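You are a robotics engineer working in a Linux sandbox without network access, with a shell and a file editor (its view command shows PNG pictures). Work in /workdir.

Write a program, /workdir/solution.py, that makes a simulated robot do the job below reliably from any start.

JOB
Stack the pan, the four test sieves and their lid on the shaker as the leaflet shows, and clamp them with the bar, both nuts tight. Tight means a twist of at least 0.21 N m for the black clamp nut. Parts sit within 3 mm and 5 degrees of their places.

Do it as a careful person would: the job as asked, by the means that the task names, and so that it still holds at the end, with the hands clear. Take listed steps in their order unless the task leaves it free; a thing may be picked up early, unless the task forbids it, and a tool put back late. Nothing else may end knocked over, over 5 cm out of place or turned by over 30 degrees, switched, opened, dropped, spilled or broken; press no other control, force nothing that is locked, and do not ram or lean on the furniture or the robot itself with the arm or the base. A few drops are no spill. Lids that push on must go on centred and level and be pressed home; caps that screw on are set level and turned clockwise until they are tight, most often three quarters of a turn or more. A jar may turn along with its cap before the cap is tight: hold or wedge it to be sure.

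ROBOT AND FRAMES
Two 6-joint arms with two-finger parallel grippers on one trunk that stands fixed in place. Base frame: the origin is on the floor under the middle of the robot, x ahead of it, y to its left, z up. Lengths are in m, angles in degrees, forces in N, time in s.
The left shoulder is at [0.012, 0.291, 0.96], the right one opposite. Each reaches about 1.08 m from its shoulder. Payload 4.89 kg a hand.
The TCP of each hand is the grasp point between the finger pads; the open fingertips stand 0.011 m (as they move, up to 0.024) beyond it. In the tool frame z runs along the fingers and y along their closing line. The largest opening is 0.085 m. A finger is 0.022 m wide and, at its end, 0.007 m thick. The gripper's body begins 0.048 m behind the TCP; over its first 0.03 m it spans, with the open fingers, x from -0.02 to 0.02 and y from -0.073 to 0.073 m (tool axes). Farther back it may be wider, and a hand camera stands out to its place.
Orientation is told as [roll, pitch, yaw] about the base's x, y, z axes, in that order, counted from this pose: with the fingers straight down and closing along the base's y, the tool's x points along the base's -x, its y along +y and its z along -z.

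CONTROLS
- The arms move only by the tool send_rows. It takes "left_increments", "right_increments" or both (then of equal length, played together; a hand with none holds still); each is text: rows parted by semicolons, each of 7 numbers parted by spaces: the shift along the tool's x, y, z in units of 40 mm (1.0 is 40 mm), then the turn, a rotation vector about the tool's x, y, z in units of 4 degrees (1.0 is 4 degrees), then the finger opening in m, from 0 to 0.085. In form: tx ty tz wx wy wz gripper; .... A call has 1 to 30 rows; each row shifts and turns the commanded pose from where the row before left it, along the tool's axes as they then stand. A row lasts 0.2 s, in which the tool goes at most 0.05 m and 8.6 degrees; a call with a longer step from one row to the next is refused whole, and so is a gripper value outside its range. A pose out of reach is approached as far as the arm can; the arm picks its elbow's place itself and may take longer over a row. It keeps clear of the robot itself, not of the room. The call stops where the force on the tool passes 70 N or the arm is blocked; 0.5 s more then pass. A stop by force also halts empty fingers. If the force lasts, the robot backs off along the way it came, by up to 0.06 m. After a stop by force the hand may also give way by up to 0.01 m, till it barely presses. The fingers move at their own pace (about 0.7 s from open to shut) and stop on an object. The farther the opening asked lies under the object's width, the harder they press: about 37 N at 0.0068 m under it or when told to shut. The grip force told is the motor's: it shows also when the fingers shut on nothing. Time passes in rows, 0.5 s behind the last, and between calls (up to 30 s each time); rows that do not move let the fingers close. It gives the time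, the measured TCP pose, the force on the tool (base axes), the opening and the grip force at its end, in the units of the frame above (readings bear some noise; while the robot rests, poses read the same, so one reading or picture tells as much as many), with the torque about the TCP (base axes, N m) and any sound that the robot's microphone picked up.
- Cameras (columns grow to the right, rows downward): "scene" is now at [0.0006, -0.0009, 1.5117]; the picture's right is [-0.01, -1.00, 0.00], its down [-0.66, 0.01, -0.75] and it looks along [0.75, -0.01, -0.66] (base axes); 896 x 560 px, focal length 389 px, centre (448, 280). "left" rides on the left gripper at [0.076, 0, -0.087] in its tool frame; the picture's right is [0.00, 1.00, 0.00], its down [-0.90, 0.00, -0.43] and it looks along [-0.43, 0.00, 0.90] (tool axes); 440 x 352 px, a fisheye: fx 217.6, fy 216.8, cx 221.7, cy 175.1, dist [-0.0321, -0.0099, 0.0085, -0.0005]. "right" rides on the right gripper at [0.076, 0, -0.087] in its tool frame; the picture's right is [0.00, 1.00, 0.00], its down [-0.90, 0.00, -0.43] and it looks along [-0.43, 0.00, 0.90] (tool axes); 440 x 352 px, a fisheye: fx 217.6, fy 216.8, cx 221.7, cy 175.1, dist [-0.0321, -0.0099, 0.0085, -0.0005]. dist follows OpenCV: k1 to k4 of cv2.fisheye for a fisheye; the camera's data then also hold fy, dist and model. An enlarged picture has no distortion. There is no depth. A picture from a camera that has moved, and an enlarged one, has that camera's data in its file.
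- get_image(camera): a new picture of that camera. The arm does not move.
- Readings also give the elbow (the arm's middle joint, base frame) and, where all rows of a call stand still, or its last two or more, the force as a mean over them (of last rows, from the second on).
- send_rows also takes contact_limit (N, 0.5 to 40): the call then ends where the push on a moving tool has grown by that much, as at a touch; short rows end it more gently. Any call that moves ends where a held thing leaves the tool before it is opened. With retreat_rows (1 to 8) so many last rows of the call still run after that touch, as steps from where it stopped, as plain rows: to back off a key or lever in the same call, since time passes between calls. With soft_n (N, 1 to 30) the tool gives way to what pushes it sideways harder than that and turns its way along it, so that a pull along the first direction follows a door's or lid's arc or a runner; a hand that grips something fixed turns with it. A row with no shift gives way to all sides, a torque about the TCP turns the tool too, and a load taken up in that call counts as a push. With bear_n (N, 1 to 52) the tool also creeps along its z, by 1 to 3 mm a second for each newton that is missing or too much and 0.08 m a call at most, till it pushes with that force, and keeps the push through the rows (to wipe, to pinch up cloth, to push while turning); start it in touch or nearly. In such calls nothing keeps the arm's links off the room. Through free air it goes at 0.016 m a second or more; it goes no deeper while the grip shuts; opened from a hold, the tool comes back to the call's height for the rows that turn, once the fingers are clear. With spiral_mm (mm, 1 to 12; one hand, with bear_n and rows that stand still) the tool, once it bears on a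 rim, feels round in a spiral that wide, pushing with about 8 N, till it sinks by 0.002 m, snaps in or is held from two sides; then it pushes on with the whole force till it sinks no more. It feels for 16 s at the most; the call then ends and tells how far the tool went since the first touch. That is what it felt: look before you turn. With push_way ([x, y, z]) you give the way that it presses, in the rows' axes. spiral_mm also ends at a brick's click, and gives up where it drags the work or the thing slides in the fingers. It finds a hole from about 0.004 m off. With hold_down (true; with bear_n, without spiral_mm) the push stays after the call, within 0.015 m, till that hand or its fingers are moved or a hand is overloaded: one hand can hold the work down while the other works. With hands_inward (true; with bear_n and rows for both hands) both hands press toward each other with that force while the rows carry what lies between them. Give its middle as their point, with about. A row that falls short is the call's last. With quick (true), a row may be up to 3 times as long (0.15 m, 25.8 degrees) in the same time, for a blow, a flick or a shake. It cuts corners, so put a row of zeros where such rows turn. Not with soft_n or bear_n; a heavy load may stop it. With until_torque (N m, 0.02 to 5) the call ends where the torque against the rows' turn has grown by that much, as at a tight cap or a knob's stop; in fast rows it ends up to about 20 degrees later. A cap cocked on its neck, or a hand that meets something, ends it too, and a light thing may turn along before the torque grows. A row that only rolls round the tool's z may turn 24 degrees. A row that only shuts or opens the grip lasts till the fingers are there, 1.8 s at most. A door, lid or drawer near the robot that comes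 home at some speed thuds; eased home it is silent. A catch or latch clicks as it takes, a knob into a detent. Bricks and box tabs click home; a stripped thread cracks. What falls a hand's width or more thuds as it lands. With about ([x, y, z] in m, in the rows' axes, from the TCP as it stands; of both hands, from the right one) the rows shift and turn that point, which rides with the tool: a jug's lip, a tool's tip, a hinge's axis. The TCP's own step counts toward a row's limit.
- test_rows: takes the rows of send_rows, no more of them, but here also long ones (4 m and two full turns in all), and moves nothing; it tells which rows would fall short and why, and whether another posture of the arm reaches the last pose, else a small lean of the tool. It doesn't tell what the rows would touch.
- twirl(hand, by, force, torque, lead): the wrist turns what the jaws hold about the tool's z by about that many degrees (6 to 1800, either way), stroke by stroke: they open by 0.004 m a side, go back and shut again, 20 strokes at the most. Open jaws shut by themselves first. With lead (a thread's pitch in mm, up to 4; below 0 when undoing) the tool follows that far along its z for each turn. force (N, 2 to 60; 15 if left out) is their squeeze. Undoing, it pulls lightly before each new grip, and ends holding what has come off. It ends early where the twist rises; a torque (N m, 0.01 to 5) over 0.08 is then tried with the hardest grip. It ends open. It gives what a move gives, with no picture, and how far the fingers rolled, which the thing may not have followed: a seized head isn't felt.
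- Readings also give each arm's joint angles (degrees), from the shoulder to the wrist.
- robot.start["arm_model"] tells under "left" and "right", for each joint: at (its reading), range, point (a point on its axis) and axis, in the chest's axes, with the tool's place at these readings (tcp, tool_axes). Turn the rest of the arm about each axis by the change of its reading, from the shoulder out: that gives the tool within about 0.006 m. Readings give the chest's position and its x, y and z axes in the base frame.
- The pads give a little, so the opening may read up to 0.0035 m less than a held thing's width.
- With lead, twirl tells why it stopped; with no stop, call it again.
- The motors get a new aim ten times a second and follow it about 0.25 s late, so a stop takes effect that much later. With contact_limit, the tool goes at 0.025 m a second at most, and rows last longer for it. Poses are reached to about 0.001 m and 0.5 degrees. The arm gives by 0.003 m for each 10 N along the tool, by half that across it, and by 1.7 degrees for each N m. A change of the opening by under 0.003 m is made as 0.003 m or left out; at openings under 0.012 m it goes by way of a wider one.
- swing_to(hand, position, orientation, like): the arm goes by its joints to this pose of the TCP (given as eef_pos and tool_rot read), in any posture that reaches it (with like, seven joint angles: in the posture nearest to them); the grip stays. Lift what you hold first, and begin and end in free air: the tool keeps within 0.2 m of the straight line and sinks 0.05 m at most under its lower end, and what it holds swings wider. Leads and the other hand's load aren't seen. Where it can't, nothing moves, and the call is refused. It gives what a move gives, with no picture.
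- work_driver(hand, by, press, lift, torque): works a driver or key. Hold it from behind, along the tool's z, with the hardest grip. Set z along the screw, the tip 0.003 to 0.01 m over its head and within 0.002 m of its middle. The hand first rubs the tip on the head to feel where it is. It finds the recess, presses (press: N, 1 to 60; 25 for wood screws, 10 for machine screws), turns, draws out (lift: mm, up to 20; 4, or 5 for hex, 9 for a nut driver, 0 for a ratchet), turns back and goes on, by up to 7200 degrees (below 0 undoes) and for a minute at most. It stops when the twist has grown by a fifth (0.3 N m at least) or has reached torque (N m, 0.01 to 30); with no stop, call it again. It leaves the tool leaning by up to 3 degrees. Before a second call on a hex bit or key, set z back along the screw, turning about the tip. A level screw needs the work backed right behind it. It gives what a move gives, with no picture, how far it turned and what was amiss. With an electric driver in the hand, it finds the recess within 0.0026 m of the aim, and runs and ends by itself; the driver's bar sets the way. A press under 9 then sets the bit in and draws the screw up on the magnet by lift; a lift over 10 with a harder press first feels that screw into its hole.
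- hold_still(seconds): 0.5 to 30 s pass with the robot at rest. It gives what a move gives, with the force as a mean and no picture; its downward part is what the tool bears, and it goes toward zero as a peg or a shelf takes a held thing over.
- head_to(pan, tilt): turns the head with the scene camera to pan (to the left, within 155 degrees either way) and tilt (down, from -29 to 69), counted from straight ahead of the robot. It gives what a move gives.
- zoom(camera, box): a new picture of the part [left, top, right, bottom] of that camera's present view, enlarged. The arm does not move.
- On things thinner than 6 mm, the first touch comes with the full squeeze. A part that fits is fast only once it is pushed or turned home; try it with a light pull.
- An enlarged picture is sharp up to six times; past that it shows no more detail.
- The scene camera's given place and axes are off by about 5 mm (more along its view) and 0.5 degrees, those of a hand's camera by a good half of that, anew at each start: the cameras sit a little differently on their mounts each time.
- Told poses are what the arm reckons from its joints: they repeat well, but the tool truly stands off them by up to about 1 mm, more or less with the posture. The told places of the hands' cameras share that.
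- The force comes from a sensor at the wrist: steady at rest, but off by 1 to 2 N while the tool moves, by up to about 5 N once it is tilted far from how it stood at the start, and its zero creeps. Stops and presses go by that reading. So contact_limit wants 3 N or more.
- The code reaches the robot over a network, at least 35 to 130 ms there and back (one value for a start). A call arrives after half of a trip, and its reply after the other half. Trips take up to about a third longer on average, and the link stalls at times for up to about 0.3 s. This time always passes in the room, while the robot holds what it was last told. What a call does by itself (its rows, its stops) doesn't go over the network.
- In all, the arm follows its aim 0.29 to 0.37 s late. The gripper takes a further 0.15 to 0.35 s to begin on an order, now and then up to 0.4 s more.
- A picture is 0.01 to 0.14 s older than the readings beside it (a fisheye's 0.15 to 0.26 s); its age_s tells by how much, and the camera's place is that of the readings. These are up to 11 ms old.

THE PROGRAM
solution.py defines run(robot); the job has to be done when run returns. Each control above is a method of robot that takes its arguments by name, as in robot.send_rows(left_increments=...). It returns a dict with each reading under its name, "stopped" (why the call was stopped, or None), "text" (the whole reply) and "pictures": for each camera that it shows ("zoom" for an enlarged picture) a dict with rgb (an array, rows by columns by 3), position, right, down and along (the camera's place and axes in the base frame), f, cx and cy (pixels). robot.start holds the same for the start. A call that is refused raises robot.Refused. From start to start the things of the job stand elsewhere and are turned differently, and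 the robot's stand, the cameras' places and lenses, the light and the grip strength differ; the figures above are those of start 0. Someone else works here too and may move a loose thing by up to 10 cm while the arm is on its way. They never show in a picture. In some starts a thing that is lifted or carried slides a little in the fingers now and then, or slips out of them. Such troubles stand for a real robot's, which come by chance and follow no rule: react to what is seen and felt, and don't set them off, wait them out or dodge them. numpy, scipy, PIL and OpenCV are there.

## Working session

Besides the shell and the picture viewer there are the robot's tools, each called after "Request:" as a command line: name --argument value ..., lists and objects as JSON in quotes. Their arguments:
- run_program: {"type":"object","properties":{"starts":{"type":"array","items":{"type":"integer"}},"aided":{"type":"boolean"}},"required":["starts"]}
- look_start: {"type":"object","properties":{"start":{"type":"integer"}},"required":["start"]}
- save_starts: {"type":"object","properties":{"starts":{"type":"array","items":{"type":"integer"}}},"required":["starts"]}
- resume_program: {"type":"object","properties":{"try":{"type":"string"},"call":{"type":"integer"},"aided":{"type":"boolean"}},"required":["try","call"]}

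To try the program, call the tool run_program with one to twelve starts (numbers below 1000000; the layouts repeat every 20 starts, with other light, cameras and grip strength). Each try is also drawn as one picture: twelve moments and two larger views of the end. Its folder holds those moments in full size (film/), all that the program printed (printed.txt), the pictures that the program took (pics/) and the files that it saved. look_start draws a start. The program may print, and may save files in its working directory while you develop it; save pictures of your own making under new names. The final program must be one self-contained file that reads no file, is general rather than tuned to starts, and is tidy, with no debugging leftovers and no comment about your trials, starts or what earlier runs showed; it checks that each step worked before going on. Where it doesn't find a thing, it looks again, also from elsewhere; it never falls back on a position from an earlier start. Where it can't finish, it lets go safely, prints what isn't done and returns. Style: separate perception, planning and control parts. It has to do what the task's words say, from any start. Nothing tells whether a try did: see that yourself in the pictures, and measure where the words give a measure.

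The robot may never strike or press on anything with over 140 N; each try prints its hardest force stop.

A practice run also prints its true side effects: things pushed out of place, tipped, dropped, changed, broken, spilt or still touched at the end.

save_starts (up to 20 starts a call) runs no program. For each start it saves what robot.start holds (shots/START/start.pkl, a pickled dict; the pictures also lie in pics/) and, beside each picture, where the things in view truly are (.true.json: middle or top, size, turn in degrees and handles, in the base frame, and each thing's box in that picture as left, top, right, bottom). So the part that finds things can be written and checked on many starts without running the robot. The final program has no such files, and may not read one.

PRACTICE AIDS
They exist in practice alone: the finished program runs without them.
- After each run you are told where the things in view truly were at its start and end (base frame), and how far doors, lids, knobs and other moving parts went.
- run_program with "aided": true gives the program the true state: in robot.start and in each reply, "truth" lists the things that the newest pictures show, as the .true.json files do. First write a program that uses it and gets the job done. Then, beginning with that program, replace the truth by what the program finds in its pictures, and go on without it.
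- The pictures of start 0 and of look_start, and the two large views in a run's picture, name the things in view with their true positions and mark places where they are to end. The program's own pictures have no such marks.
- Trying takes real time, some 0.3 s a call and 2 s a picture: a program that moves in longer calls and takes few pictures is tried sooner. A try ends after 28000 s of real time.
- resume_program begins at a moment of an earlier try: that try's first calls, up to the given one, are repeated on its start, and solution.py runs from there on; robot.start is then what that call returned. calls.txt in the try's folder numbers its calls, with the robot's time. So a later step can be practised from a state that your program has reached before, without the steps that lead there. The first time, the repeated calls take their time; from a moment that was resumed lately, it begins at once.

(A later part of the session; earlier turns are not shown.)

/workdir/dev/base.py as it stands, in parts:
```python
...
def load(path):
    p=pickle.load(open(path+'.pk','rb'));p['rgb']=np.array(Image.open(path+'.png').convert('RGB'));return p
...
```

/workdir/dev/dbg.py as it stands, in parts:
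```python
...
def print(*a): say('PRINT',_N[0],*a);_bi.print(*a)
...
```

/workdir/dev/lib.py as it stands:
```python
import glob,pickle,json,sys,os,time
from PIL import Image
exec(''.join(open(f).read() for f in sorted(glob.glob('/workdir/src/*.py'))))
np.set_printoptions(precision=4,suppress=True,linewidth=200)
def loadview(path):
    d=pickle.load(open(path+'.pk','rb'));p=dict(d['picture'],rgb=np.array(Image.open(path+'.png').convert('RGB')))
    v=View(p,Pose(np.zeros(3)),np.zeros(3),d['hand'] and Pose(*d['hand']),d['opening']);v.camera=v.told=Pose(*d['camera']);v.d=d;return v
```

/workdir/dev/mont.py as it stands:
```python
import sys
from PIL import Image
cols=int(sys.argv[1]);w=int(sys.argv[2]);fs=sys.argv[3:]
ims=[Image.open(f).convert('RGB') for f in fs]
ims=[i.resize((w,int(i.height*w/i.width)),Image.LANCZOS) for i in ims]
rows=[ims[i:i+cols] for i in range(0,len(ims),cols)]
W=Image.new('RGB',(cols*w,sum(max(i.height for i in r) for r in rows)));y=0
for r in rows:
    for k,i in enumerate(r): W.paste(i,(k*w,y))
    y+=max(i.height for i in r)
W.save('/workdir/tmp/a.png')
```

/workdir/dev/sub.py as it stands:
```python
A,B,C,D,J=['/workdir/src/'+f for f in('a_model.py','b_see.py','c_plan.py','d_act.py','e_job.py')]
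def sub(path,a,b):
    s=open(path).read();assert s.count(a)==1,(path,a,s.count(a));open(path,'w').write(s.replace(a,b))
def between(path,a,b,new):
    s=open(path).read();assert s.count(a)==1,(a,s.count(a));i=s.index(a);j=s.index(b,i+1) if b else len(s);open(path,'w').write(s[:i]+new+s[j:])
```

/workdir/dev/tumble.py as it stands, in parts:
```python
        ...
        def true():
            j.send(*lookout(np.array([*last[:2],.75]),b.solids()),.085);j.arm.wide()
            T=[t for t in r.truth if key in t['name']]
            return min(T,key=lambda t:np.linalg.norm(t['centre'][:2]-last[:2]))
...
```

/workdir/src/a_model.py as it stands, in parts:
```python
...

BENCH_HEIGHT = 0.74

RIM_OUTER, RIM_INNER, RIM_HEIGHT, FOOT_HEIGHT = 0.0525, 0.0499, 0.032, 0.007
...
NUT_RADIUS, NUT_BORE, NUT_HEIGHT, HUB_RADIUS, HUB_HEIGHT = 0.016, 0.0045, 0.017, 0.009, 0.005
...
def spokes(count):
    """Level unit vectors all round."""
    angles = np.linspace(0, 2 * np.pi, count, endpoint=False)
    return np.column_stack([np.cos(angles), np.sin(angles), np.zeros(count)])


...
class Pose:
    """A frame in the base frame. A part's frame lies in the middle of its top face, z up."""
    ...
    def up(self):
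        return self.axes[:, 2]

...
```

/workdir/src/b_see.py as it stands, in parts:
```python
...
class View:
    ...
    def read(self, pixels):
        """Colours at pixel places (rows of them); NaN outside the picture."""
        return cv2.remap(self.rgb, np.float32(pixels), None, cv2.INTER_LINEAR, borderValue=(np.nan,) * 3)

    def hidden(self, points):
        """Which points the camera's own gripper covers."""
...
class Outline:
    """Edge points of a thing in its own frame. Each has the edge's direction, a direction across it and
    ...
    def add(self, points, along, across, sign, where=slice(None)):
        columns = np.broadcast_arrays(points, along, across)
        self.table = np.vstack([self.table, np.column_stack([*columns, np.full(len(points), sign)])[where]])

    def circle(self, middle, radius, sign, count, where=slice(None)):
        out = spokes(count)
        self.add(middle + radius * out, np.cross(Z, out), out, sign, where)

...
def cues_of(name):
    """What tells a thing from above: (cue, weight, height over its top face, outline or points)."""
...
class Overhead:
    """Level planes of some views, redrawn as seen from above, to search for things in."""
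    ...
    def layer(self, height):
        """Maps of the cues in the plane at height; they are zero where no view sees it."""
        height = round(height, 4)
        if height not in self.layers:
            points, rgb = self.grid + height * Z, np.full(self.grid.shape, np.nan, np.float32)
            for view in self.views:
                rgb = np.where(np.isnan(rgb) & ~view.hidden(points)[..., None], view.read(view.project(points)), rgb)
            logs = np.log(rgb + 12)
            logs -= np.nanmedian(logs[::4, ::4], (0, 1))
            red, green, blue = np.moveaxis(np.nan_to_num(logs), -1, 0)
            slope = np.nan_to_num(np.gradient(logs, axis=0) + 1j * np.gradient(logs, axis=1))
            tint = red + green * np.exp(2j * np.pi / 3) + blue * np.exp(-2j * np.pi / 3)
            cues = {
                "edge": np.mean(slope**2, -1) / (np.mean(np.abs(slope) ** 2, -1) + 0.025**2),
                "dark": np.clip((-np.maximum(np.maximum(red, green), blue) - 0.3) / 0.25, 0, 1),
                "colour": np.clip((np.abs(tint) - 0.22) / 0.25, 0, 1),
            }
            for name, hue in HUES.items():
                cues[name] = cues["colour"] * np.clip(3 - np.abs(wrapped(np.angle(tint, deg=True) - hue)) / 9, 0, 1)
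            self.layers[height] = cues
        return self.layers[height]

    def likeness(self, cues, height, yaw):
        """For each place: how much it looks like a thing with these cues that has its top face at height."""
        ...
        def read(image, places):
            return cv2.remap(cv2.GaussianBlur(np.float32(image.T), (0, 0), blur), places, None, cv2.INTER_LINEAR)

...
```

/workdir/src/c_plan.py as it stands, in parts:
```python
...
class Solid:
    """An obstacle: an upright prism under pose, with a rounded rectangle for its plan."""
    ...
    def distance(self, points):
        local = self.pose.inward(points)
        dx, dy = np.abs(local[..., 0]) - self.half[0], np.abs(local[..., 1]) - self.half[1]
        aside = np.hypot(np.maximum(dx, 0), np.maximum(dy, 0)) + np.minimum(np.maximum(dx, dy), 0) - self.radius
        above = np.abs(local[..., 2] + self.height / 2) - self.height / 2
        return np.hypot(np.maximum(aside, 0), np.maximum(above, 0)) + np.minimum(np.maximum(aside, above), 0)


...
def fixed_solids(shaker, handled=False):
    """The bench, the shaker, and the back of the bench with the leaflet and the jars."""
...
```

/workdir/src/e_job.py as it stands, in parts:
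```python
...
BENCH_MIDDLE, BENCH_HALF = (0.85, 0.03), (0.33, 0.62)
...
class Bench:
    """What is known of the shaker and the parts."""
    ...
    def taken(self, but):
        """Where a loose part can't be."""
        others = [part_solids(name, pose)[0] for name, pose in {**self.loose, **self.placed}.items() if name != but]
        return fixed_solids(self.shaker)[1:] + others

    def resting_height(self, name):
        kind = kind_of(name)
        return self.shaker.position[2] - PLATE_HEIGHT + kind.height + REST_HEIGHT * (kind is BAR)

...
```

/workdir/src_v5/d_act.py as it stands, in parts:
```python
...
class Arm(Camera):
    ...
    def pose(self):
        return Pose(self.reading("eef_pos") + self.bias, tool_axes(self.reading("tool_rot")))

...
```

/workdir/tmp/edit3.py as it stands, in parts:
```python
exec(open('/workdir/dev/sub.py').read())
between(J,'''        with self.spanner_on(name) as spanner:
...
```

```bash
cd /workdir; for s in 100 103; do echo S$s; sed -n '/== .*install bar/,$p' runs/039_start$s/log.txt | grep -E "DROP|LANDED|SHIFT|nutfit|leanfit|PRINT|==|find|leaning" | cut -c1-170; done
```

```text
S100
== _install bar from call 150
  find 156 bar [0.6945 0.057  0.7624] -18 like 1.22
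DROP 163 bar 6 [0.7703 0.0604 0.9456]
PRINT 163 ; trying again
  find 168 bar [0.8674 0.0112 0.9384] 48 like 0.28
LANDED 168 bar [0.767, 0.066, 0.745] tilt 0 [0.74, 0.75]
  leaning 170 bar [0.7457 0.0872 0.974 ] lean 62 like 0.59
  find 172 bar [0.7619 0.0691 0.7624] 3 like 0.92
  leanfit 173 bar at [0.7671 0.0641 0.7491] d [  5.2  -5.  -13.3] lean 2.0 sup 0.87 err [ 0.1 -1.9 -0.9] tilt 0
SHIFT left cost 8.9 [0.7609 0.0634 0.7697] [  0. -35.   3.] [ 0.7721 -0.1363  0.7697] [  0. -35.   3.]
  find 183 bar [ 0.7722 -0.1354  0.7624] 3 like 1.06
  leanfit 184 bar at [ 0.7779 -0.1315  0.7529] d [ 5.6  3.9 -9.5] lean 0.8 sup 0.77 err [-2.1 -2.5  2.9] tilt 0
== _install nut left from call 209
  find 211 nut left [0.7905 0.2625 0.7564] -0 like 1.31
  nutfit 212 at [0.7945 0.2609 0.7569] lean 0.3 bearing 36 sup 0.74 (array([-0.6, -2.2,  0.4]), 0)
SHIFT left cost 0.0 [0.7966 0.269  0.7684] [   0.  -38. -105.] [0.7585 0.3214 0.7638] [ 0. 52. 45.]
  find 226 nut left [0.749  0.3061 0.7564] -0 like 0.88
  nutfit 227 at [0.7521 0.31   0.7563] lean 89.7 bearing 44 sup 0.55 (array([-0. , -2. ,  0.2]), 90)
SHIFT left cost 0.0 [0.7605 0.3181 0.7679] [ 0. 52. 44.] [0.7472 0.3174 0.7679] [  0. -38. -97.]
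  find 243 nut left [0.7415 0.3091 0.7564] -0 like 1.30
  nutfit 244 at [0.7454 0.3091 0.7569] lean 0.1 bearing 25 sup 0.76 (array([-0.6, -1.9,  0.4]), 0)
  find 248 nut left [0.7459 0.3081 0.7564] -0 like 1.24
DROP 255 nut left 3 [0.7637 0.2596 0.8627]
PRINT 255 ; trying again
  find 260 nut left [0.7578 0.2589 0.7564] -0 like 1.01
LANDED 260 nut left [0.762, 0.261, 0.748] tilt 0 [0.74, 0.757]
  nutfit 261 at [0.7615 0.2593 0.7566] lean 0.3 bearing 74 sup 0.78 (array([-0.6, -1.7,  0.1]), 0)
  find 265 nut left [0.762  0.2583 0.7564] -0 like 1.21
== <lambda> nut left from call 280
== _install nut right from call 280
  find 283 nut right [ 0.5835 -0.2955  0.7564] -0 like 0.79
  nutfit 284 at [ 0.5861 -0.2906  0.7562] lean 90.2 bearing 20 sup 0.53 (array([ -76.9, -203.5,    8.2]), 0)
  leaning 288 nut right [ 0.5814 -0.2865  0.7698] lean 28 like 0.94
  leanfit 289 nut at [ 0.5813 -0.2877  0.7697] d [-0.1 -1.2 -0.1] lean 21.8 sup 0.34 err [ -73.7 -197.7   12.7] tilt 0
  find 293 nut right [ 0.655  -0.0935  0.7564] -0 like 1.07
  find 295 nut right [ 0.5835 -0.2955  0.7564] -0 like 0.79
  nutfit 296 at [ 0.5851 -0.2899  0.7575] lean 89.9 bearing 20 sup 0.54 (array([ -77.9, -202.7,    9.5]), 0)
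  leaning 300 nut right [ 0.5802 -0.2863  0.7712] lean 32 like 0.91
  leanfit 301 nut at [ 0.584  -0.2834  0.7743] d [3.8 2.9 3.1] lean 48.5 sup 0.31 err [ -71.  -193.4   17.3] tilt 0
  find 303 nut right [ 0.651  -0.0945  0.7564] -0 like 1.20
  nutfit 304 at [ 0.6535 -0.0924  0.7573] lean 0.3 bearing 121 sup 0.69 (array([-1.5, -2.4,  0.8]), 0)
SHIFT left cost 0.0 [ 0.6587 -0.0857  0.7688] [   0.  -38. -128.] [0.7439 0.2917 0.7638] [  0.  52. -97.]
  find 318 nut right [0.6882 0.0972 0.7564] -0 like 0.64
  nutfit 319 at [0.6856 0.0969 0.7538] lean 82.8 bearing -111 sup 0.26 (array([ -48.4, -209.2,   -3.3]), 90)
  leaning 321 nut right [0.6688 0.1813 0.838 ] lean 47 like 1.01
  leanfit 322 nut at [0.6661 0.1819 0.8436] d [-2.7  0.6  5.6] lean 27.9 sup 0.21 err [ -70.9 -132.1   69.6] tilt 90
  find 326 nut right [0.742  0.307  0.7564] -0 like 0.70
  find 328 nut right [0.69   0.1005 0.7564] -0 like 0.64
  nutfit 329 at [0.6886 0.0966 0.755 ] lean 82.1 bearing -111 sup 0.25 (array([ -45.3, -209.6,   -2.1]), 90)
  leaning 331 nut right [0.7262 0.3104 0.7726] lean 59 like 0.89
  leanfit 332 nut at [0.7266 0.3047 0.77  ] d [ 0.4 -5.7 -2.6] lean 84.6 sup 0.51 err [-10.4  -9.3  -4. ] tilt 90
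  find 336 nut right [0.6945 0.117  0.7564] -0 like 0.62
  nutfit 337 at [0.6941 0.1178 0.7565] lean 88.4 bearing -109 sup 0.27 (array([ -40.1, -188.1,    0.3]), 90)
  leaning 339 nut right [0.726  0.3146 0.7605] lean 54 like 1.01
  leanfit 340 nut at [0.7286 0.3143 0.7578] d [ 2.6 -0.4 -2.6] lean 45.6 sup 0.30 err [ -8.4   0.3 -16.2] tilt 90
  find 342 nut right [0.729  0.313  0.7564] -0 like 0.73
  nutfit 343 at [0.7273 0.3095 0.7565] lean 83.1 bearing -92 sup 0.35 (array([-9.4,  4. , -0.5]), 90)
  leaning 345 nut right [0.727  0.3146 0.7642] lean 51 like 1.04
  leanfit 346 nut at [0.7228 0.313  0.7684] d [-4.2 -1.6  4.2] lean 54.5 sup 0.36 err [-14.2  -1.   -5.6] tilt 90
  find 348 nut right [0.7435 0.318  0.7564] -0 like 0.75
  nutfit 349 at [0.7457 0.3215 0.7552] lean 86.8 bearing 81 sup 0.43 (array([ 7.4, -0.9, -1.3]), 90)
  leaning 351 nut right [0.7482 0.3174 0.7602] lean 59 like 0.87
  leanfit 352 nut at [0.7434 0.3166 0.7644] d [-4.8 -0.8  4.2] lean 58.7 sup 0.24 err [ 6.4  2.6 -9.6] tilt 90
  find 354 nut right [0.736  0.3115 0.7564] -0 like 0.77
  nutfit 355 at [0.7342 0.3047 0.7557] lean 90.5 bearing -96 sup 0.64 (array([-2. , -0.8, -0.2]), 90)
SHIFT left cost 0.0 [0.7361 0.3233 0.7687] [  0. -38. -96.] [0.7515 0.4006 0.7638] [-0. 52. 68.]
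  find 371 nut right [0.744  0.3881 0.7564] -0 like 1.22
  nutfit 372 at [0.7504 0.3875 0.7392] lean 179.7 bearing -177 sup 0.69 []
SHIFT left cost 0.0 [0.7509 0.396  0.7676] [ -0. -38. -90.] [0.7432 0.2868 0.7638] [  0.  52. -97.]
  find 387 nut right [0.7155 0.1113 0.7564] -0 like 0.62
  nutfit 388 at [0.7144 0.1164 0.7573] lean 5.8 bearing -20 sup 0.21 (array([ -41.4, -189.4,   -7.1]), 90)
  leaning 390 nut right [0.6755 0.175  0.8227] lean 35 like 0.91
  leanfit 391 nut at [0.6736 0.1691 0.8236] d [-1.9 -5.9  0.9] lean 51.8 sup 0.49 err [ -81.4 -136.9   46.6] tilt 90
  find 397 nut right [0.691  0.109  0.7564] -0 like 0.66
  find 399 nut right [0.7605 0.3075 0.7564] -0 like 0.79
  nutfit 400 at [0.7573 0.3129 0.7557] lean 89.8 bearing 81 sup 0.53 (array([ 0.9, -1.4, -0.3]), 90)
SHIFT left cost 0.0 [0.7578 0.32   0.7663] [  0. -38. -98.] [0.7515 0.4006 0.7638] [-0. 52. 68.]
  find 416 nut right [0.7426 0.3878 0.7564] -0 like 1.41
  nutfit 417 at [0.746  0.3872 0.7569] lean 0.3 bearing 78 sup 0.73 (array([-1. , -1.9,  0.4]), 0)
  find 421 nut right [0.748  0.3877 0.7564] -0 like 1.26
DROP 428 nut right 3 [0.7531 0.3251 0.8427]
PRINT 428 ; trying again
  find 433 nut right [0.7683 0.3686 0.7564] -0 like 1.09
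  nutfit 434 at [0.7754 0.3706 0.7388] lean 179.7 bearing 20 sup 0.70 []
SHIFT left cost 0.0 [0.7746 0.3791 0.7674] [ -0. -38. -90.] [0.7432 0.2868 0.7638] [  0.  52. -97.]
  find 449 nut right [0.7161 0.1115 0.7564] -0 like 0.64
LANDED 449 nut right [0.749, 0.307, 0.756] tilt 90 [0.738, 0.774]
  nutfit 450 at [0.7167 0.1234 0.7496] lean 88.9 bearing 72 sup 0.24 (array([ -34.9, -191.6,   -6.6]), 90)
  leaning 452 nut right [0.6794 0.1669 0.8125] lean 34 like 0.90
  leanfit 453 nut at [0.6763 0.1655 0.8197] d [-3.2 -1.4  7.2] lean 53.6 sup 0.49 err [ -72.7 -141.5   45.7] tilt 90
  find 459 nut right [0.691  0.109  0.7564] -0 like 0.66
  find 461 nut right [0.753  0.309  0.7564] -0 like 0.79
  nutfit 462 at [0.7511 0.3139 0.7549] lean 89.7 bearing 81 sup 0.52 (array([ 0.8, -1.5, -1.2]), 90)
SHIFT left cost 0.0 [0.7511 0.3207 0.7657] [  0. -38. -97.] [0.756  0.3167 0.7638] [-0. 52. 37.]
  find 478 nut right [0.7422 0.3081 0.7564] -0 like 1.32
  nutfit 479 at [0.7454 0.3075 0.7571] lean 0.5 bearing 48 sup 0.76 (array([-0.6, -1.5,  0.6]), 0)
  find 483 nut right [0.7474 0.308  0.7564] -0 like 1.28
== <lambda> nut right from call 498
== <lambda> nut left from call 498
== <lambda> nut right from call 498
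== <lambda> nut left from call 498
PRINT 499 the nut left is not tight; the nut right is not tight
S103
== _install bar from call 157
  find 163 bar [0.6825 0.0555 0.7621] -12 like 1.20
DROP 170 bar 7 [0.7823 0.0599 0.964 ]
PRINT 170 ; trying again
  find 175 bar [0.869  0.0142 0.9381] 48 like 0.28
  leaning 177 bar [0.7435 0.0899 0.9763] lean 42 like 0.59
  find 179 bar [0.7425 0.06   0.7621] 3 like 0.85
  leanfit 180 bar at [0.7451 0.0595 0.7494] d [  2.5  -0.5 -12.7] lean 1.7 sup 0.84 
== _install nut left from call 204
  find 206 nut left [0.7575 0.192  0.7561] -0 like 1.25
LANDED 206 nut left [0.76, 0.19, 0.748] tilt 0 [0.74, 0.757]
  nutfit 207 at [0.7609 0.1901 0.7566] lean 0.1 bearing -119 sup 0.69 (array([0.9, 0.1, 0.1]), 0)
SHIFT left cost 0.0 [0.7598 0.1984 0.7681] [ -0. -38. -82.] [0.7442 0.2926 0.7635] [  0.  52. -97.]
  find 220 nut left [0.7001 0.0984 0.7561] -0 like 0.63
  nutfit 221 at [0.6966 0.1079 0.7532] lean 89.5 bearing 111 sup 0.24 (array([ -41.3, -214. ,   -2.9]), 90)
  leaning 223 nut left [0.6544 0.1895 0.8512] lean 21 like 1.03
  leanfit 224 nut at [0.6575 0.1845 0.8485] d [ 3.1 -5.1 -2.7] lean 17.3 sup 0.26 err [ -83.5 -129.5   72.5] tilt 90
  find 228 nut left [ 0.6565 -0.113   0.7561] -0 like 1.08
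  find 228 nut right [0.742  0.325  0.7561] -0 like 0.74
  find 230 nut left [ 0.5835 -0.303   0.7561] -0 like 0.64
  nutfit 231 at [ 0.5849 -0.299   0.7564] lean 89.9 bearing 20 sup 0.50 (array([ -85. , -189.9,    8.3]), 0)
  leaning 235 nut left [ 0.6119 -0.0648  0.8505] lean 59 like 0.98
  leanfit 236 nut at [ 0.6152 -0.0584  0.8467] d [ 3.3  6.4 -3.8] lean 39.4 sup 0.30 err [-46.8  53.6  89.7] tilt 0
  find 239 nut left [0.591  0.072  0.7561] -0 like 0.61
  nutfit 240 at [0.5972 0.0786 0.7565] lean 89.5 bearing 6 sup 0.36 (array([-73.2, 189.7,   8.5]), 0)
  leaning 242 nut left [0.7327 0.3086 0.7662] lean 72 like 1.01
  leanfit 243 nut at [0.7391 0.305  0.758 ] d [ 6.4 -3.6 -8.3] lean 88.5 sup 0.55 err [ -1.9  -9.  -18. ] tilt 90
SHIFT right cost 0.0 [0.7386 0.2987 0.7684] [  0. -38.  83.] [ 0.7437 -0.3024  0.7635] [  0.  52. -97.]
  find 261 nut left [ 0.7409 -0.2884  0.7561] -0 like 1.38
  nutfit 262 at [ 0.7438 -0.2883  0.7566] lean 0.2 bearing 82 sup 0.77 (array([-0.2, -0.3,  0.1]), 0)
  find 267 nut left [ 0.7428 -0.2893  0.7561] -0 like 1.22
DROP 274 nut left 4 [ 0.7542 -0.1969  0.8584]
PRINT 274 ; trying again
  find 280 nut left [ 0.8753 -0.1305  0.7561] -0 like 1.02
LANDED 280 nut left [0.662, -0.112, 0.748] tilt 0 [0.74, 0.757]
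  nutfit 281 at [ 0.8831 -0.1271  0.7398] lean 179.5 bearing 10 sup 0.71 (array([-0. , -1.2,  0.3]), 180)
SHIFT right cost 0.0 [ 0.8754 -0.1289  0.768 ] [  0. -38.  15.] [ 0.7424 -0.3123  0.7635] [  0.  52. -97.]
  find 297 nut left [ 0.5921 -0.0767  0.7561] -0 like 0.57
  nutfit 298 at [ 0.6061 -0.0794  0.7569] lean 88.5 bearing -1 sup 0.57 (array([-64.4,  32.7,   8.7]), 0)
  leaning 302 nut left [ 0.6595 -0.1216  0.763 ] lean 21 like 1.28
  leanfit 303 nut at [ 0.6636 -0.1113  0.7561] d [ 4.1 10.3 -7. ] lean 0.3 sup 0.65 err [ 1.6  0.7 -0.9] tilt 0
  find 307 nut left [ 0.6565 -0.113   0.7561] -0 like 1.09
  find 307 nut right [ 0.637  -0.1085  0.7561] -0 like 0.68
  find 309 nut left [ 0.5835 -0.303   0.7561] -0 like 0.68
  nutfit 310 at [ 0.5857 -0.3003  0.7541] lean 89.8 bearing 20 sup 0.52 (array([-165.3,  -13.2,   -1.9]), 90)
  leaning 314 nut left [ 0.611  -0.0702  0.8521] lean 69 like 1.02
  leanfit 315 nut at [ 0.6099 -0.0649  0.8549] d [-1.1  5.3  2.7] lean 67.7 sup 0.30 err [-52.1  47.1  97.9] tilt 0
  find 317 nut left [0.681  0.006  0.7561] -0 like 0.63
  nutfit 318 at [ 0.6779 -0.0022  0.7559] lean 95.9 bearing -98 sup 0.32 (array([ 17.1, 118.2,   8.8]), 0)
  leaning 320 nut left [ 0.657  -0.1197  0.7629] lean 25 like 1.27
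  leanfit 321 nut at [ 0.663  -0.1117  0.7562] d [ 6.   8.1 -6.8] lean 0.2 sup 0.74 err [ 1.   0.3 -0.8] tilt 0
  find 323 nut left [ 0.7425 -0.289   0.7561] -0 like 0.75
  nutfit 324 at [ 0.7341 -0.2931  0.7544] lean 87.6 bearing 178 sup 0.40 (array([-0.4, -3.4, -2. ]), 90)
  leaning 326 nut left [ 0.7375 -0.2894  0.7606] lean 41 like 1.01
  leanfit 327 nut at [ 0.7407 -0.2872  0.7619] d [3.2 2.2 1.3] lean 38.9 sup 0.48 err [ -2.3   2.8 -15.1] tilt 90
  find 331 nut left [ 0.7465 -0.285   0.7561] -0 like 0.84
  nutfit 332 at [ 0.7447 -0.2806  0.7551] lean 84.5 bearing 80 sup 0.47 (array([ 0.3,  1. , -1.7]), 90)
SHIFT right cost 0.0 [ 0.7455 -0.2741  0.766 ] [  0. -38. -98.] [ 0.7437 -0.3024  0.7635] [  0.  52. -97.]
  find 347 nut left [ 0.7399 -0.2916  0.7561] -0 like 1.41
  nutfit 348 at [ 0.744  -0.2909  0.7559] lean 0.3 bearing -171 sup 0.77 (array([ 1. ,  0.1, -0.6]), 0)
  find 353 nut left [ 0.7445 -0.2919  0.7561] -0 like 1.22
== <lambda> nut left from call 368
== _install nut right from call 368
  find 371 nut right [ 0.6585 -0.114   0.7561] -0 like 1.02
  nutfit 372 at [ 0.6625 -0.1118  0.7562] lean 0.2 bearing -158 sup 0.75 (array([ 0.5,  0.2, -0.3]), 0)
SHIFT left cost 0.0 [ 0.6667 -0.1045  0.7677] [   0.  -38. -120.] [0.7442 0.2926 0.7635] [  0.  52. -97.]
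  find 386 nut right [0.6745 0.098  0.7561] -0 like 0.64
  nutfit 387 at [0.6719 0.095  0.7539] lean 82.3 bearing -110 sup 0.23 (array([ -69.2, -210.1,   -3.2]), 90)
  leaning 389 nut right [0.7386 0.3106 0.7672] lean 59 like 0.87
  leanfit 390 nut at [0.7368 0.3055 0.7636] d [-1.8 -5.1 -3.6] lean 87.2 sup 0.50 err [ -7.2  -7.5 -13.4] tilt 90
  find 396 nut right [0.745  0.3235 0.7561] -0 like 0.74
  find 398 nut right [0.699  0.12   0.7561] -0 like 0.74
  nutfit 399 at [0.6987 0.1305 0.7554] lean 92.6 bearing 74 sup 0.24 (array([ -47.6, -190.6,   -0.2]), 90)
  leaning 401 nut right [0.7428 0.3101 0.7599] lean 57 like 0.90
  leanfit 402 nut at [0.7427 0.3127 0.758 ] d [-0.1  2.6 -2. ] lean 50.5 sup 0.30 err [ -1.3  -0.3 -19. ] tilt 90
  find 404 nut right [0.663  0.0465 0.7561] -0 like 0.60
  nutfit 405 at [0.6645 0.0482 0.7566] lean 70.4 bearing -18 sup 0.24 (array([ -87.1, -262.4,   -2.3]), 90)
  leaning 407 nut right [0.7388 0.308  0.7622] lean 70 like 1.02
  leanfit 408 nut at [0.7408 0.3041 0.7598] d [ 2.  -3.9 -2.4] lean 88.7 sup 0.52 err [ -3.2  -8.9 -17.2] tilt 90
SHIFT left cost 0.0 [0.7467 0.3239 0.7706] [  0. -38. -98.] [0.7553 0.3188 0.7635] [ 0. 52. 45.]
  find 424 nut right [0.7423 0.3108 0.7561] -0 like 1.16
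  nutfit 425 at [0.7483 0.3099 0.7394] lean 179.8 bearing -170 sup 0.68 []
SHIFT left cost 0.0 [0.7495 0.3182 0.767 ] [  0. -38. -97.] [0.7436 0.2877 0.7635] [  0.  52. -97.]
  find 440 nut right [0.6997 0.1129 0.7561] -0 like 0.64
  nutfit 441 at [0.7105 0.1132 0.7549] lean 88.0 bearing -9 sup 0.22 (array([ -43.9, -194.5,   -1.4]), 90)
  leaning 443 nut right [0.7431 0.3083 0.76  ] lean 56 like 0.83
  leanfit 444 nut at [0.7445 0.3082 0.7559] d [ 1.4 -0.1 -4.2] lean 62.5 sup 0.34 err [ -1.5  -0.8 -23.1] tilt 90
  find 448 nut right [0.6655 0.1165 0.7561] -0 like 0.62
  find 450 nut right [ 0.87   -0.063   0.7561] -0 like 0.78
  nutfit 451 at [ 0.8628 -0.0591  0.7536] lean 90.0 bearing 51 sup 0.27 (array([ -17.6, -189.6, -201.4]), 0)
  leaning 453 nut right [0.6229 0.0618 0.8305] lean 31 like 0.95
  leanfit 454 nut at [0.6233 0.0606 0.8305] d [ 0.4 -1.2  0. ] lean 47.7 sup 0.19 err [-122.7 -248.4   51.5] tilt 90
  find 456 nut right [0.663  0.0465 0.7561] -0 like 0.59
  nutfit 457 at [0.6488 0.051  0.7559] lean 98.8 bearing 174 sup 0.21 (array([ -88.8, -259. ,    1.2]), 90)
  leaning 459 nut right [0.7377 0.307  0.7668] lean 68 like 0.97
  leanfit 460 nut at [0.7397 0.308  0.7658] d [ 1.9  1.  -1. ] lean 57.6 sup 0.34 err [ -6.3  -1.  -13.2] tilt 90
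  find 462 nut right [0.744  0.3115 0.7561] -0 like 0.76
  nutfit 463 at [0.7446 0.3071 0.7579] lean 92.6 bearing -95 sup 0.40 (array([-0.7,  6.5,  2.3]), 90)
  leaning 465 nut right [0.7412 0.3133 0.7605] lean 50 like 1.14
  leanfit 466 nut at [0.7407 0.3105 0.7628] d [-0.5 -2.8  2.4] lean 52.8 sup 0.42 err [ -5.3   1.5 -16.2] tilt 90
  find 468 nut right [0.7495 0.3135 0.7561] -0 like 0.86
  nutfit 469 at [0.7483 0.3179 0.7553] lean 88.1 bearing 81 sup 0.51 (array([ 1. ,  0.5, -1. ]), 90)
SHIFT left cost 0.0 [0.7493 0.3246 0.7665] [  0. -38. -97.] [0.7449 0.2976 0.7635] [  0.  52. -97.]
  find 484 nut right [0.7431 0.311  0.7561] -0 like 1.30
  nutfit 485 at [0.7466 0.3108 0.757 ] lean 0.3 bearing 28 sup 0.73 (array([ 0.5, -0.2,  0.5]), 0)
  find 489 nut right [0.7471 0.3113 0.7561] -0 like 1.31
DROP 496 nut right 3 [0.7544 0.2541 0.8509]
PRINT 496 ; trying again
  find 501 nut right [0.7653 0.0998 0.7561] -0 like 0.87
LANDED 501 nut right [0.77, 0.095, 0.748] tilt 180 [0.74, 0.757]
  nutfit 502 at [0.7707 0.0946 0.7393] lean 179.7 bearing -31 sup 0.68 (array([ 0.6, -0.4, -0.2]), 180)
SHIFT left cost 0.5 [0.7625 0.095  0.7684] [  0. -38.   0.] [0.7436 0.2877 0.7635] [  0.  52. -97.]
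  find 518 nut right [0.6996 0.1121 0.7561] -0 like 0.65
  nutfit 519 at [0.6973 0.1144 0.7532] lean 98.6 bearing 174 sup 0.23 (array([ -50.3, -192.4,   -1.5]), 90)
  leaning 521 nut right [0.7422 0.3078 0.7551] lean 83 like 0.91
  leanfit 522 nut at [0.7471 0.3066 0.7492] d [ 5.  -1.2 -5.9] lean 74.5 sup 0.32 err [ -8.9   0.6 -29.8] tilt 90
  find 526 nut right [0.7375 0.316  0.7561] -0 like 0.65
  find 528 nut right [0.7005 0.1125 0.7561] -0 like 0.62
  nutfit 529 at [0.7085 0.1129 0.7543] lean 85.2 bearing -9 sup 0.22 (array([ -55.9, -191.7,   -2.4]), 90)
  leaning 531 nut right [0.7528 0.306  0.7595] lean 60 like 0.85
  leanfit 532 nut at [0.7569 0.3053 0.7563] d [ 4.1 -0.7 -3.2] lean 61.2 sup 0.33 err [  0.9  -0.7 -22.7] tilt 90
  find 534 nut right [0.6615 0.0465 0.7561] -0 like 0.59
  nutfit 535 at [0.6499 0.0497 0.7549] lean 99.1 bearing 175 sup 0.23 (array([ -97.7, -257.1,    0.3]), 90)
  leaning 537 nut right [0.7437 0.3041 0.7722] lean 68 like 0.96
  leanfit 538 nut at [0.7465 0.3056 0.7696] d [ 2.8  1.5 -2.6] lean 57.9 sup 0.33 err [-9.5 -0.4 -9.4] tilt 90
  find 540 nut right [0.7545 0.3085 0.7561] -0 like 0.72
  nutfit 541 at [0.7563 0.3167 0.7583] lean 86.8 bearing 84 sup 0.50 (array([-0.5,  2.2,  1.9]), 90)
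SHIFT left cost 0.0 [0.7591 0.3225 0.7716] [  0. -38. -98.] [0.7499 0.402  0.7635] [ 0. 52. 75.]
  find 557 nut right [0.7444 0.3929 0.7561] -0 like 1.39
  nutfit 558 at [0.7483 0.3929 0.7569] lean 0.1 bearing -23 sup 0.71 (array([ 0.2, -0.1,  0.4]), 0)
  find 562 nut right [0.7488 0.3934 0.7561] -0 like 1.28
== <lambda> nut right from call 577
== <lambda> nut left from call 577
== <lambda> nut right from call 577
== <lambda> nut left from call 577
PRINT 578 the nut left is not tight; the nut right is not tight
```

```bash
cd /workdir; R=runs/039_start100; python3 dev/mont.py 3 470 $R/v295_find0.png $R/v318_find0.png $R/v387_find0.png $R/v343_fallen0.png $R/v349_fallen0.png $R/v355_fallen0.png; grep -E "^ #(294|317) " $R/log.txt | cut -c1-150
```

```text
 #294 644.1 send r n19  [0.5956, -0.1243, 0.9364] [0.1, -5.0, 28.6] F [0.0, 0.1, -0.3] T [-0.04, -0.01, 0.0] w 0.0847 0.0 
 #317 698.4 send l n23  [0.6776, 0.3159, 0.9353] [0.2, -4.9, -10.1] F [0.1, -0.3, -0.2] T [0.02, 0.01, 0.0] w 0.0851 0.1 
```

View /workdir/tmp/a.png

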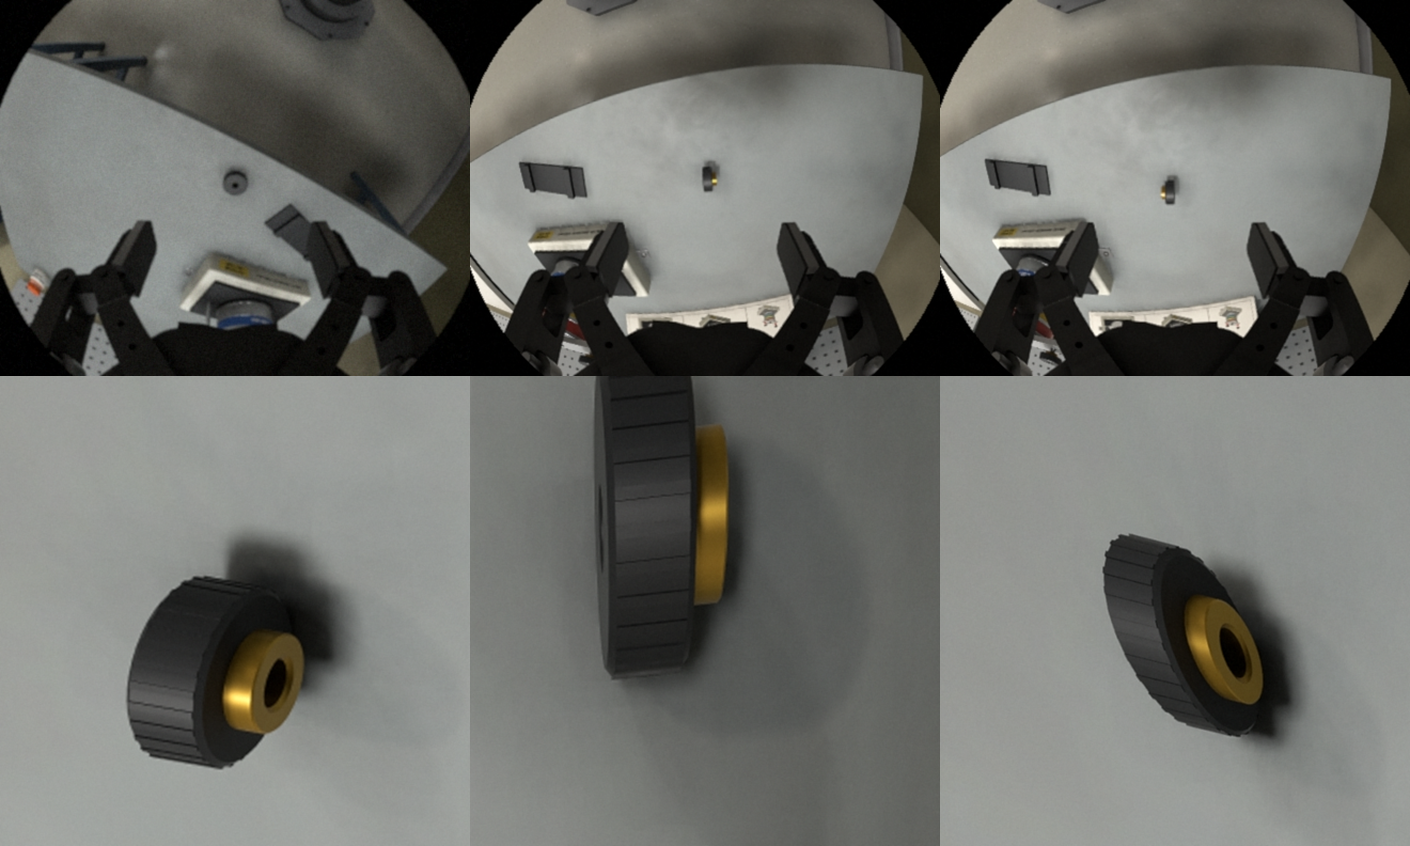

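```bash
cd /workdir; cat dev/show.py; cat > dev/nutfind.py <<'E'
exec(open('/workdir/dev/lib.py').read())
import re
def cases(pats):
    for pat in pats.split(','):
        for run in sorted(glob.glob('/workdir/runs/'+pat)):
            st=sorted(glob.glob(run+'/state_*.pk'))
            if not st: continue
            sh=Pose(*pickle.load(open(st[-1],'rb'))['shaker'])
            seen=set()
            for m in re.finditer(r'find (\d+) nut',open(run+'/log.txt').read()):
                n=int(m[1])
                if n in seen: continue
                seen.add(n);fs=sorted(glob.glob(run+'/v%03d_find?.pk'%n))
                if fs: yield run,n,sh,[loadview(f[:-3]) for f in fs]
def evaluate(pats,show=True):
    out=[]
    for run,n,sh,vs in cases(pats):
        b=Bench();b.shaker=sh;T=vs[0].d['truth']
        if not T: continue
        head=vs[0].hand is None
        c=vs[0].camera;aim=c.position+c.up*(.75-c.position[2])/c.up[2]
        o=Overhead(vs,BENCH_MIDDLE,BENCH_HALF) if head else Overhead(vs,aim[:2],(.22,.22))
        taken=b.taken('x')+[Solid(Pose(np.array([*t['centre'][:2],t['foot_top_z'][1]])),(0,0),.0525,.03) for t in T if 'sieve' in t['name'] or 'pan' in t['name']]
        nuts=[t for t in T if 'nut' in t['name'] and t['centre'][2]<.78]
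        s=o.likeness(cues_of('nut left'),b.resting_height('nut left'),0)
        for so in taken: s=np.where(so.distance(o.grid+so.pose.position[2]*Z)>.004,s,-1)
        f=s.copy();tr=[]
        for t in nuts:
            d=np.linalg.norm(o.grid[...,:2]-t['centre'][:2],axis=-1)
            if (d<.016).sum()>300 and not vs[0].hidden(np.array([t['centre']]))[0]:
                k=np.unravel_index(np.where(d<.02,s,-2).argmax(),s.shape);tr.append((t['tilt'],round(float(s[k]),2),round(float(d[k])*1000)))
            f[d<.04]=-1
        k=np.unravel_index(f.argmax(),f.shape)
        out.append((run[-12:],n,head,tr,round(float(f[k]),2),o.grid[k][:2].round(2)))
    return out
def summary(out):
    for head in (True,False):
        for tilt in (0,90,180):
            v=np.array([x[1:] for o in out if o[2]==head for x in o[3] if abs(x[0]-tilt)<20])
            if len(v): print('head' if head else 'hand',tilt,len(v),'like',np.percentile(v[:,0],(0,10,50,100)).round(2),'off',np.percentile(v[:,1],(50,90,100)))
        F=sorted([o for o in out if o[2]==head],key=lambda o:-o[4])
        print(' false',[(o[0][-3:],o[1],o[4],*map(float,o[5])) for o in F[:6]])
if __name__=='__main__': summary(evaluate(sys.argv[1]))
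E
python3 dev/nutfind.py '039*,037_start101,029_start5*'
```

```text
exec(open('/workdir/dev/lib.py').read())
# show.py RUN COLS W v012 v013 ...  -> tmp/a.png with the fitted outline
O=dict(rin=ring_outline,lid=lid_outline,bar=bar_outline,nut=nut_outline,sha=shaker_outline)
run=glob.glob('/workdir/runs/'+sys.argv[1]+'*')[0];out=[]
for pat in sys.argv[4:]:
  for f in sorted(glob.glob(f'{run}/{pat}*.png')):
    v=loadview(f[:-4]);im=cv2.resize(np.uint8(255*(v.picture['rgb']/255.)**.7),None,fx=2,fy=2,interpolation=cv2.INTER_CUBIC);k=f.split('_')[-1][:3]
    if k in O and 'fit' in v.d:
        p=Pose(*v.d['fit']);px=O[k](p.inward(v.camera.position)).seen_in(v,p)[1]
        for q in px: cv2.circle(im,tuple(int(c) for c in np.rint((q+.5)*32-8)),22,(255,0,255),-1,cv2.LINE_AA,4)
    cv2.putText(im,os.path.basename(f)[:-4],(5,30),0,1,(255,0,0),2);out.append(f'/workdir/tmp/s{len(out)}.png');Image.fromarray(im).save(out[-1])
os.system(f'python3 /workdir/dev/mont.py {sys.argv[2]} {sys.argv[3]} '+' '.join(out))
head 0 30 like [0.92 1.06 1.08 1.1 ] off [ 4.  7. 11.]
head 90 8 like [0.62 0.62 0.62 0.74] off [13.5 16.  16. ]
 false [('t58', 28, 0.8, 1.04, 0.22), ('103', 28, 0.69, 0.68, 0.06), ('101', 471, 0.69, 1.06, 0.2), ('t57', 28, 0.69, 0.72, 0.02), ('t59', 28, 0.69, 0.71, 0.08), ('t54', 28, 0.67, 0.72, 0.02)]
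hand 0 54 like [0.   0.82 1.07 1.21] off [ 2.  5. 19.]
hand 90 28 like [0.48 0.53 0.57 0.83] off [ 8.  12.3 14. ]
hand 180 8 like [0.8  0.8  0.91 1.04] off [6.  8.3 9. ]
 false [('101', 457, 1.16, 0.97, -0.03), ('100', 283, 0.85, 0.58, -0.29), ('100', 295, 0.84, 0.58, -0.29), ('t59', 196, 0.83, 0.65, 0.09), ('t54', 196, 0.77, 0.59, 0.06), ('101', 480, 0.76, 1.06, 0.19)]
```

```bash
cd /workdir; cat > tmp/ed.py <<'E'
exec(open('/workdir/dev/sub.py').read())
sub(B,"logs -= np.nanmedian(logs[::4, ::4], (0, 1))","logs -= np.nanmedian(logs[self.grid[:, 0, 0] > BENCH_FRONT][::4, ::4], (0, 1))")
sub(A,"BENCH_HEIGHT = 0.74\n","BENCH_HEIGHT, BENCH_FRONT = 0.74, 0.62\n")
sub(J,'''        return fixed_solids(self.shaker)[1:] + others
''','''        off_bench = Solid(self.shaker @ Pose(-0.5 * X + 0.3 * Z), (0.22, 0.9), 0, 0.6)
        return [*fixed_solids(self.shaker)[1:], off_bench, *others]
''')
E
python3 tmp/ed.py; cat > tmp/t.py <<'E'
import sys
src=open('/workdir/dev/nutfind.py').read().replace("if __name__=='__main__'","if 0");exec(src)
def discs(*radii): return np.vstack([radius * spokes(36) for radius in radii])
rim=Outline();rim.circle(0*Z,NUT_RADIUS,0,60)
V={'0':[("edge", 0.5, -0.001, rim), ("dark", 0.8, -0.006, discs(0.009, 0.014)), ("dark", -0.7, -0.006, discs(0.023))],
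'1':[("edge", 0.4, -0.001, rim), ("dark", 0.9, -0.004, discs(0.005,0.009, 0.013)), ("dark", -1.2, -0.004, discs(0.026))],
'2':[("edge", 0.4, -0.001, rim), ("dark", 0.9, -0.004, discs(0.005,0.009, 0.013)), ("dark", -1.2, -0.004, discs(0.026)),("yellow",1.0,0,discs(.007,.010))],
'3':[("edge", 0.4, -0.001, rim), ("dark", 0.9, -0.002, discs(0.003,0.007, 0.012)), ("dark", -1.0, -0.002, discs(0.024,.030)),("yellow",1.0,0,discs(.007,.010))],
}
cues_of=lambda n:V[sys.argv[1]]
print('variant',sys.argv[1]);summary(evaluate('039*,037_start101,029_start5*'))
E
for v in 0 1 2 3; do python3 tmp/t.py $v > tmp/o$v.txt 2>&1 & done; wait; cat tmp/o[0-3].txt; python3 - <<'E'
import json,glob,numpy as np
xs=[]
for f in sorted(glob.glob('/workdir/shots/*/pics/*scene.true.json'))[:40]:
    T=json.load(open(f));T=T if isinstance(T,list) else T.get('things',T)
    xs+=[(t['name'][:9],t.get('centre',t.get('middle'))[0]) for t in T if 'nut' in t['name']]
print(len(xs),sorted(x for n,x in xs)[:8])
E
```

```text
variant 0
head 0 30 like [0.91 1.06 1.08 1.1 ] off [ 4.  7. 11.]
head 90 8 like [0.62 0.62 0.63 0.74] off [13.5 16.  16. ]
 false [('t58', 28, 0.8, 1.04, 0.22), ('101', 471, 0.7, 1.06, 0.2), ('103', 28, 0.69, 0.68, 0.06), ('t57', 28, 0.68, 0.72, 0.02), ('t59', 28, 0.68, 0.71, 0.08), ('t54', 28, 0.67, 0.72, 0.02)]
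hand 0 54 like [0.   0.97 1.08 1.24] off [ 2.  5. 19.]
hand 90 28 like [0.54 0.55 0.6  0.83] off [ 8. 12. 14.]
hand 180 8 like [0.79 0.79 0.92 1.04] off [6.  8.3 9. ]
 false [('101', 457, 1.16, 0.97, -0.03), ('t59', 196, 0.84, 0.65, 0.09), ('101', 480, 0.76, 1.06, 0.19), ('101', 463, 0.74, 1.05, 0.14), ('103', 386, 0.73, 0.96, 0.1), ('103', 220, 0.72, 0.96, 0.1)]
variant 1
head 0 30 like [0.92 1.01 1.04 1.11] off [ 7.  10.1 11. ]
head 90 8 like [0.69 0.7  0.78 0.81] off [17.5 20.  20. ]
 false [('t58', 28, 0.89, 1.04, 0.21), ('101', 471, 0.79, 1.06, 0.2), ('101', 28, 0.77, 1.06, 0.2), ('t54', 28, 0.77, 0.72, 0.02), ('t59', 28, 0.77, 0.71, 0.08), ('t56', 28, 0.76, 0.7, 0.04)]
hand 0 54 like [0.   0.83 1.04 1.24] off [ 2.5  5.  18. ]
hand 90 28 like [0.67 0.71 0.74 0.96] off [ 5. 12. 13.]
hand 180 8 like [0.54 0.55 0.82 1.06] off [ 7. 10. 10.]
 false [('101', 457, 1.19, 0.97, -0.03), ('t59', 196, 0.94, 0.65, 0.09), ('101', 463, 0.89, 1.05, 0.14), ('101', 480, 0.86, 1.04, 0.14), ('103', 220, 0.82, 0.96, 0.1), ('103', 386, 0.82, 0.96, 0.1)]
variant 2
head 0 30 like [0.92 1.01 1.04 1.11] off [ 7.  10.1 11. ]
head 90 8 like [0.85 0.86 0.98 1.09] off [10.5 14.3 15. ]
 false [('t51', 28, 1.21, 0.83, 0.41), ('103', 28, 1.16, 0.79, -0.01), ('103', 307, 1.16, 0.79, -0.01), ('103', 396, 1.16, 0.79, -0.01), ('103', 526, 1.16, 0.79, -0.01), ('103', 448, 1.15, 0.79, -0.01)]
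hand 0 54 like [0.   0.83 1.04 1.24] off [ 2.5  5.  18. ]
hand 90 28 like [0.75 0.8  0.89 1.4 ] off [3.  5.3 8. ]
hand 180 8 like [1.19 1.21 1.4  1.72] off [2. 4. 4.]
 false [('100', 461, 1.32, 0.79, -0.03), ('100', 399, 1.26, 0.79, -0.03), ('t53', 199, 1.26, 0.79, -0.03), ('103', 450, 1.24, 0.79, -0.03), ('101', 463, 1.2, 1.01, 0.02), ('101', 457, 1.19, 0.97, -0.03)]
variant 3
head 0 30 like [0.96 1.06 1.08 1.11] off [ 6.  11.2 15. ]
head 90 8 like [0.9  0.91 1.03 1.16] off [11.  14.6 16. ]
 false [('t51', 28, 1.26, 0.83, 0.4), ('103', 28, 1.16, 0.79, -0.01), ('103', 307, 1.16, 0.79, -0.01), ('103', 396, 1.16, 0.79, -0.01), ('103', 526, 1.16, 0.79, -0.01), ('103', 228, 1.15, 0.79, -0.01)]
hand 0 54 like [0.   0.91 1.09 1.24] off [ 2.   4.7 18. ]
hand 90 28 like [0.86 0.89 0.98 1.47] off [ 5.5 10.  11. ]
hand 180 8 like [1.17 1.27 1.38 1.58] off [ 2.   8.2 11. ]
 false [('100', 461, 1.4, 0.79, -0.03), ('100', 399, 1.37, 0.79, -0.03), ('103', 450, 1.37, 0.79, -0.03), ('101', 463, 1.37, 1.01, 0.02), ('t50', 196, 1.33, 0.79, -0.01), ('t53', 199, 1.31, 0.79, -0.03)]
40 [0.638, 0.642, 0.646, 0.65, 0.651, 0.655, 0.655, 0.657]
```

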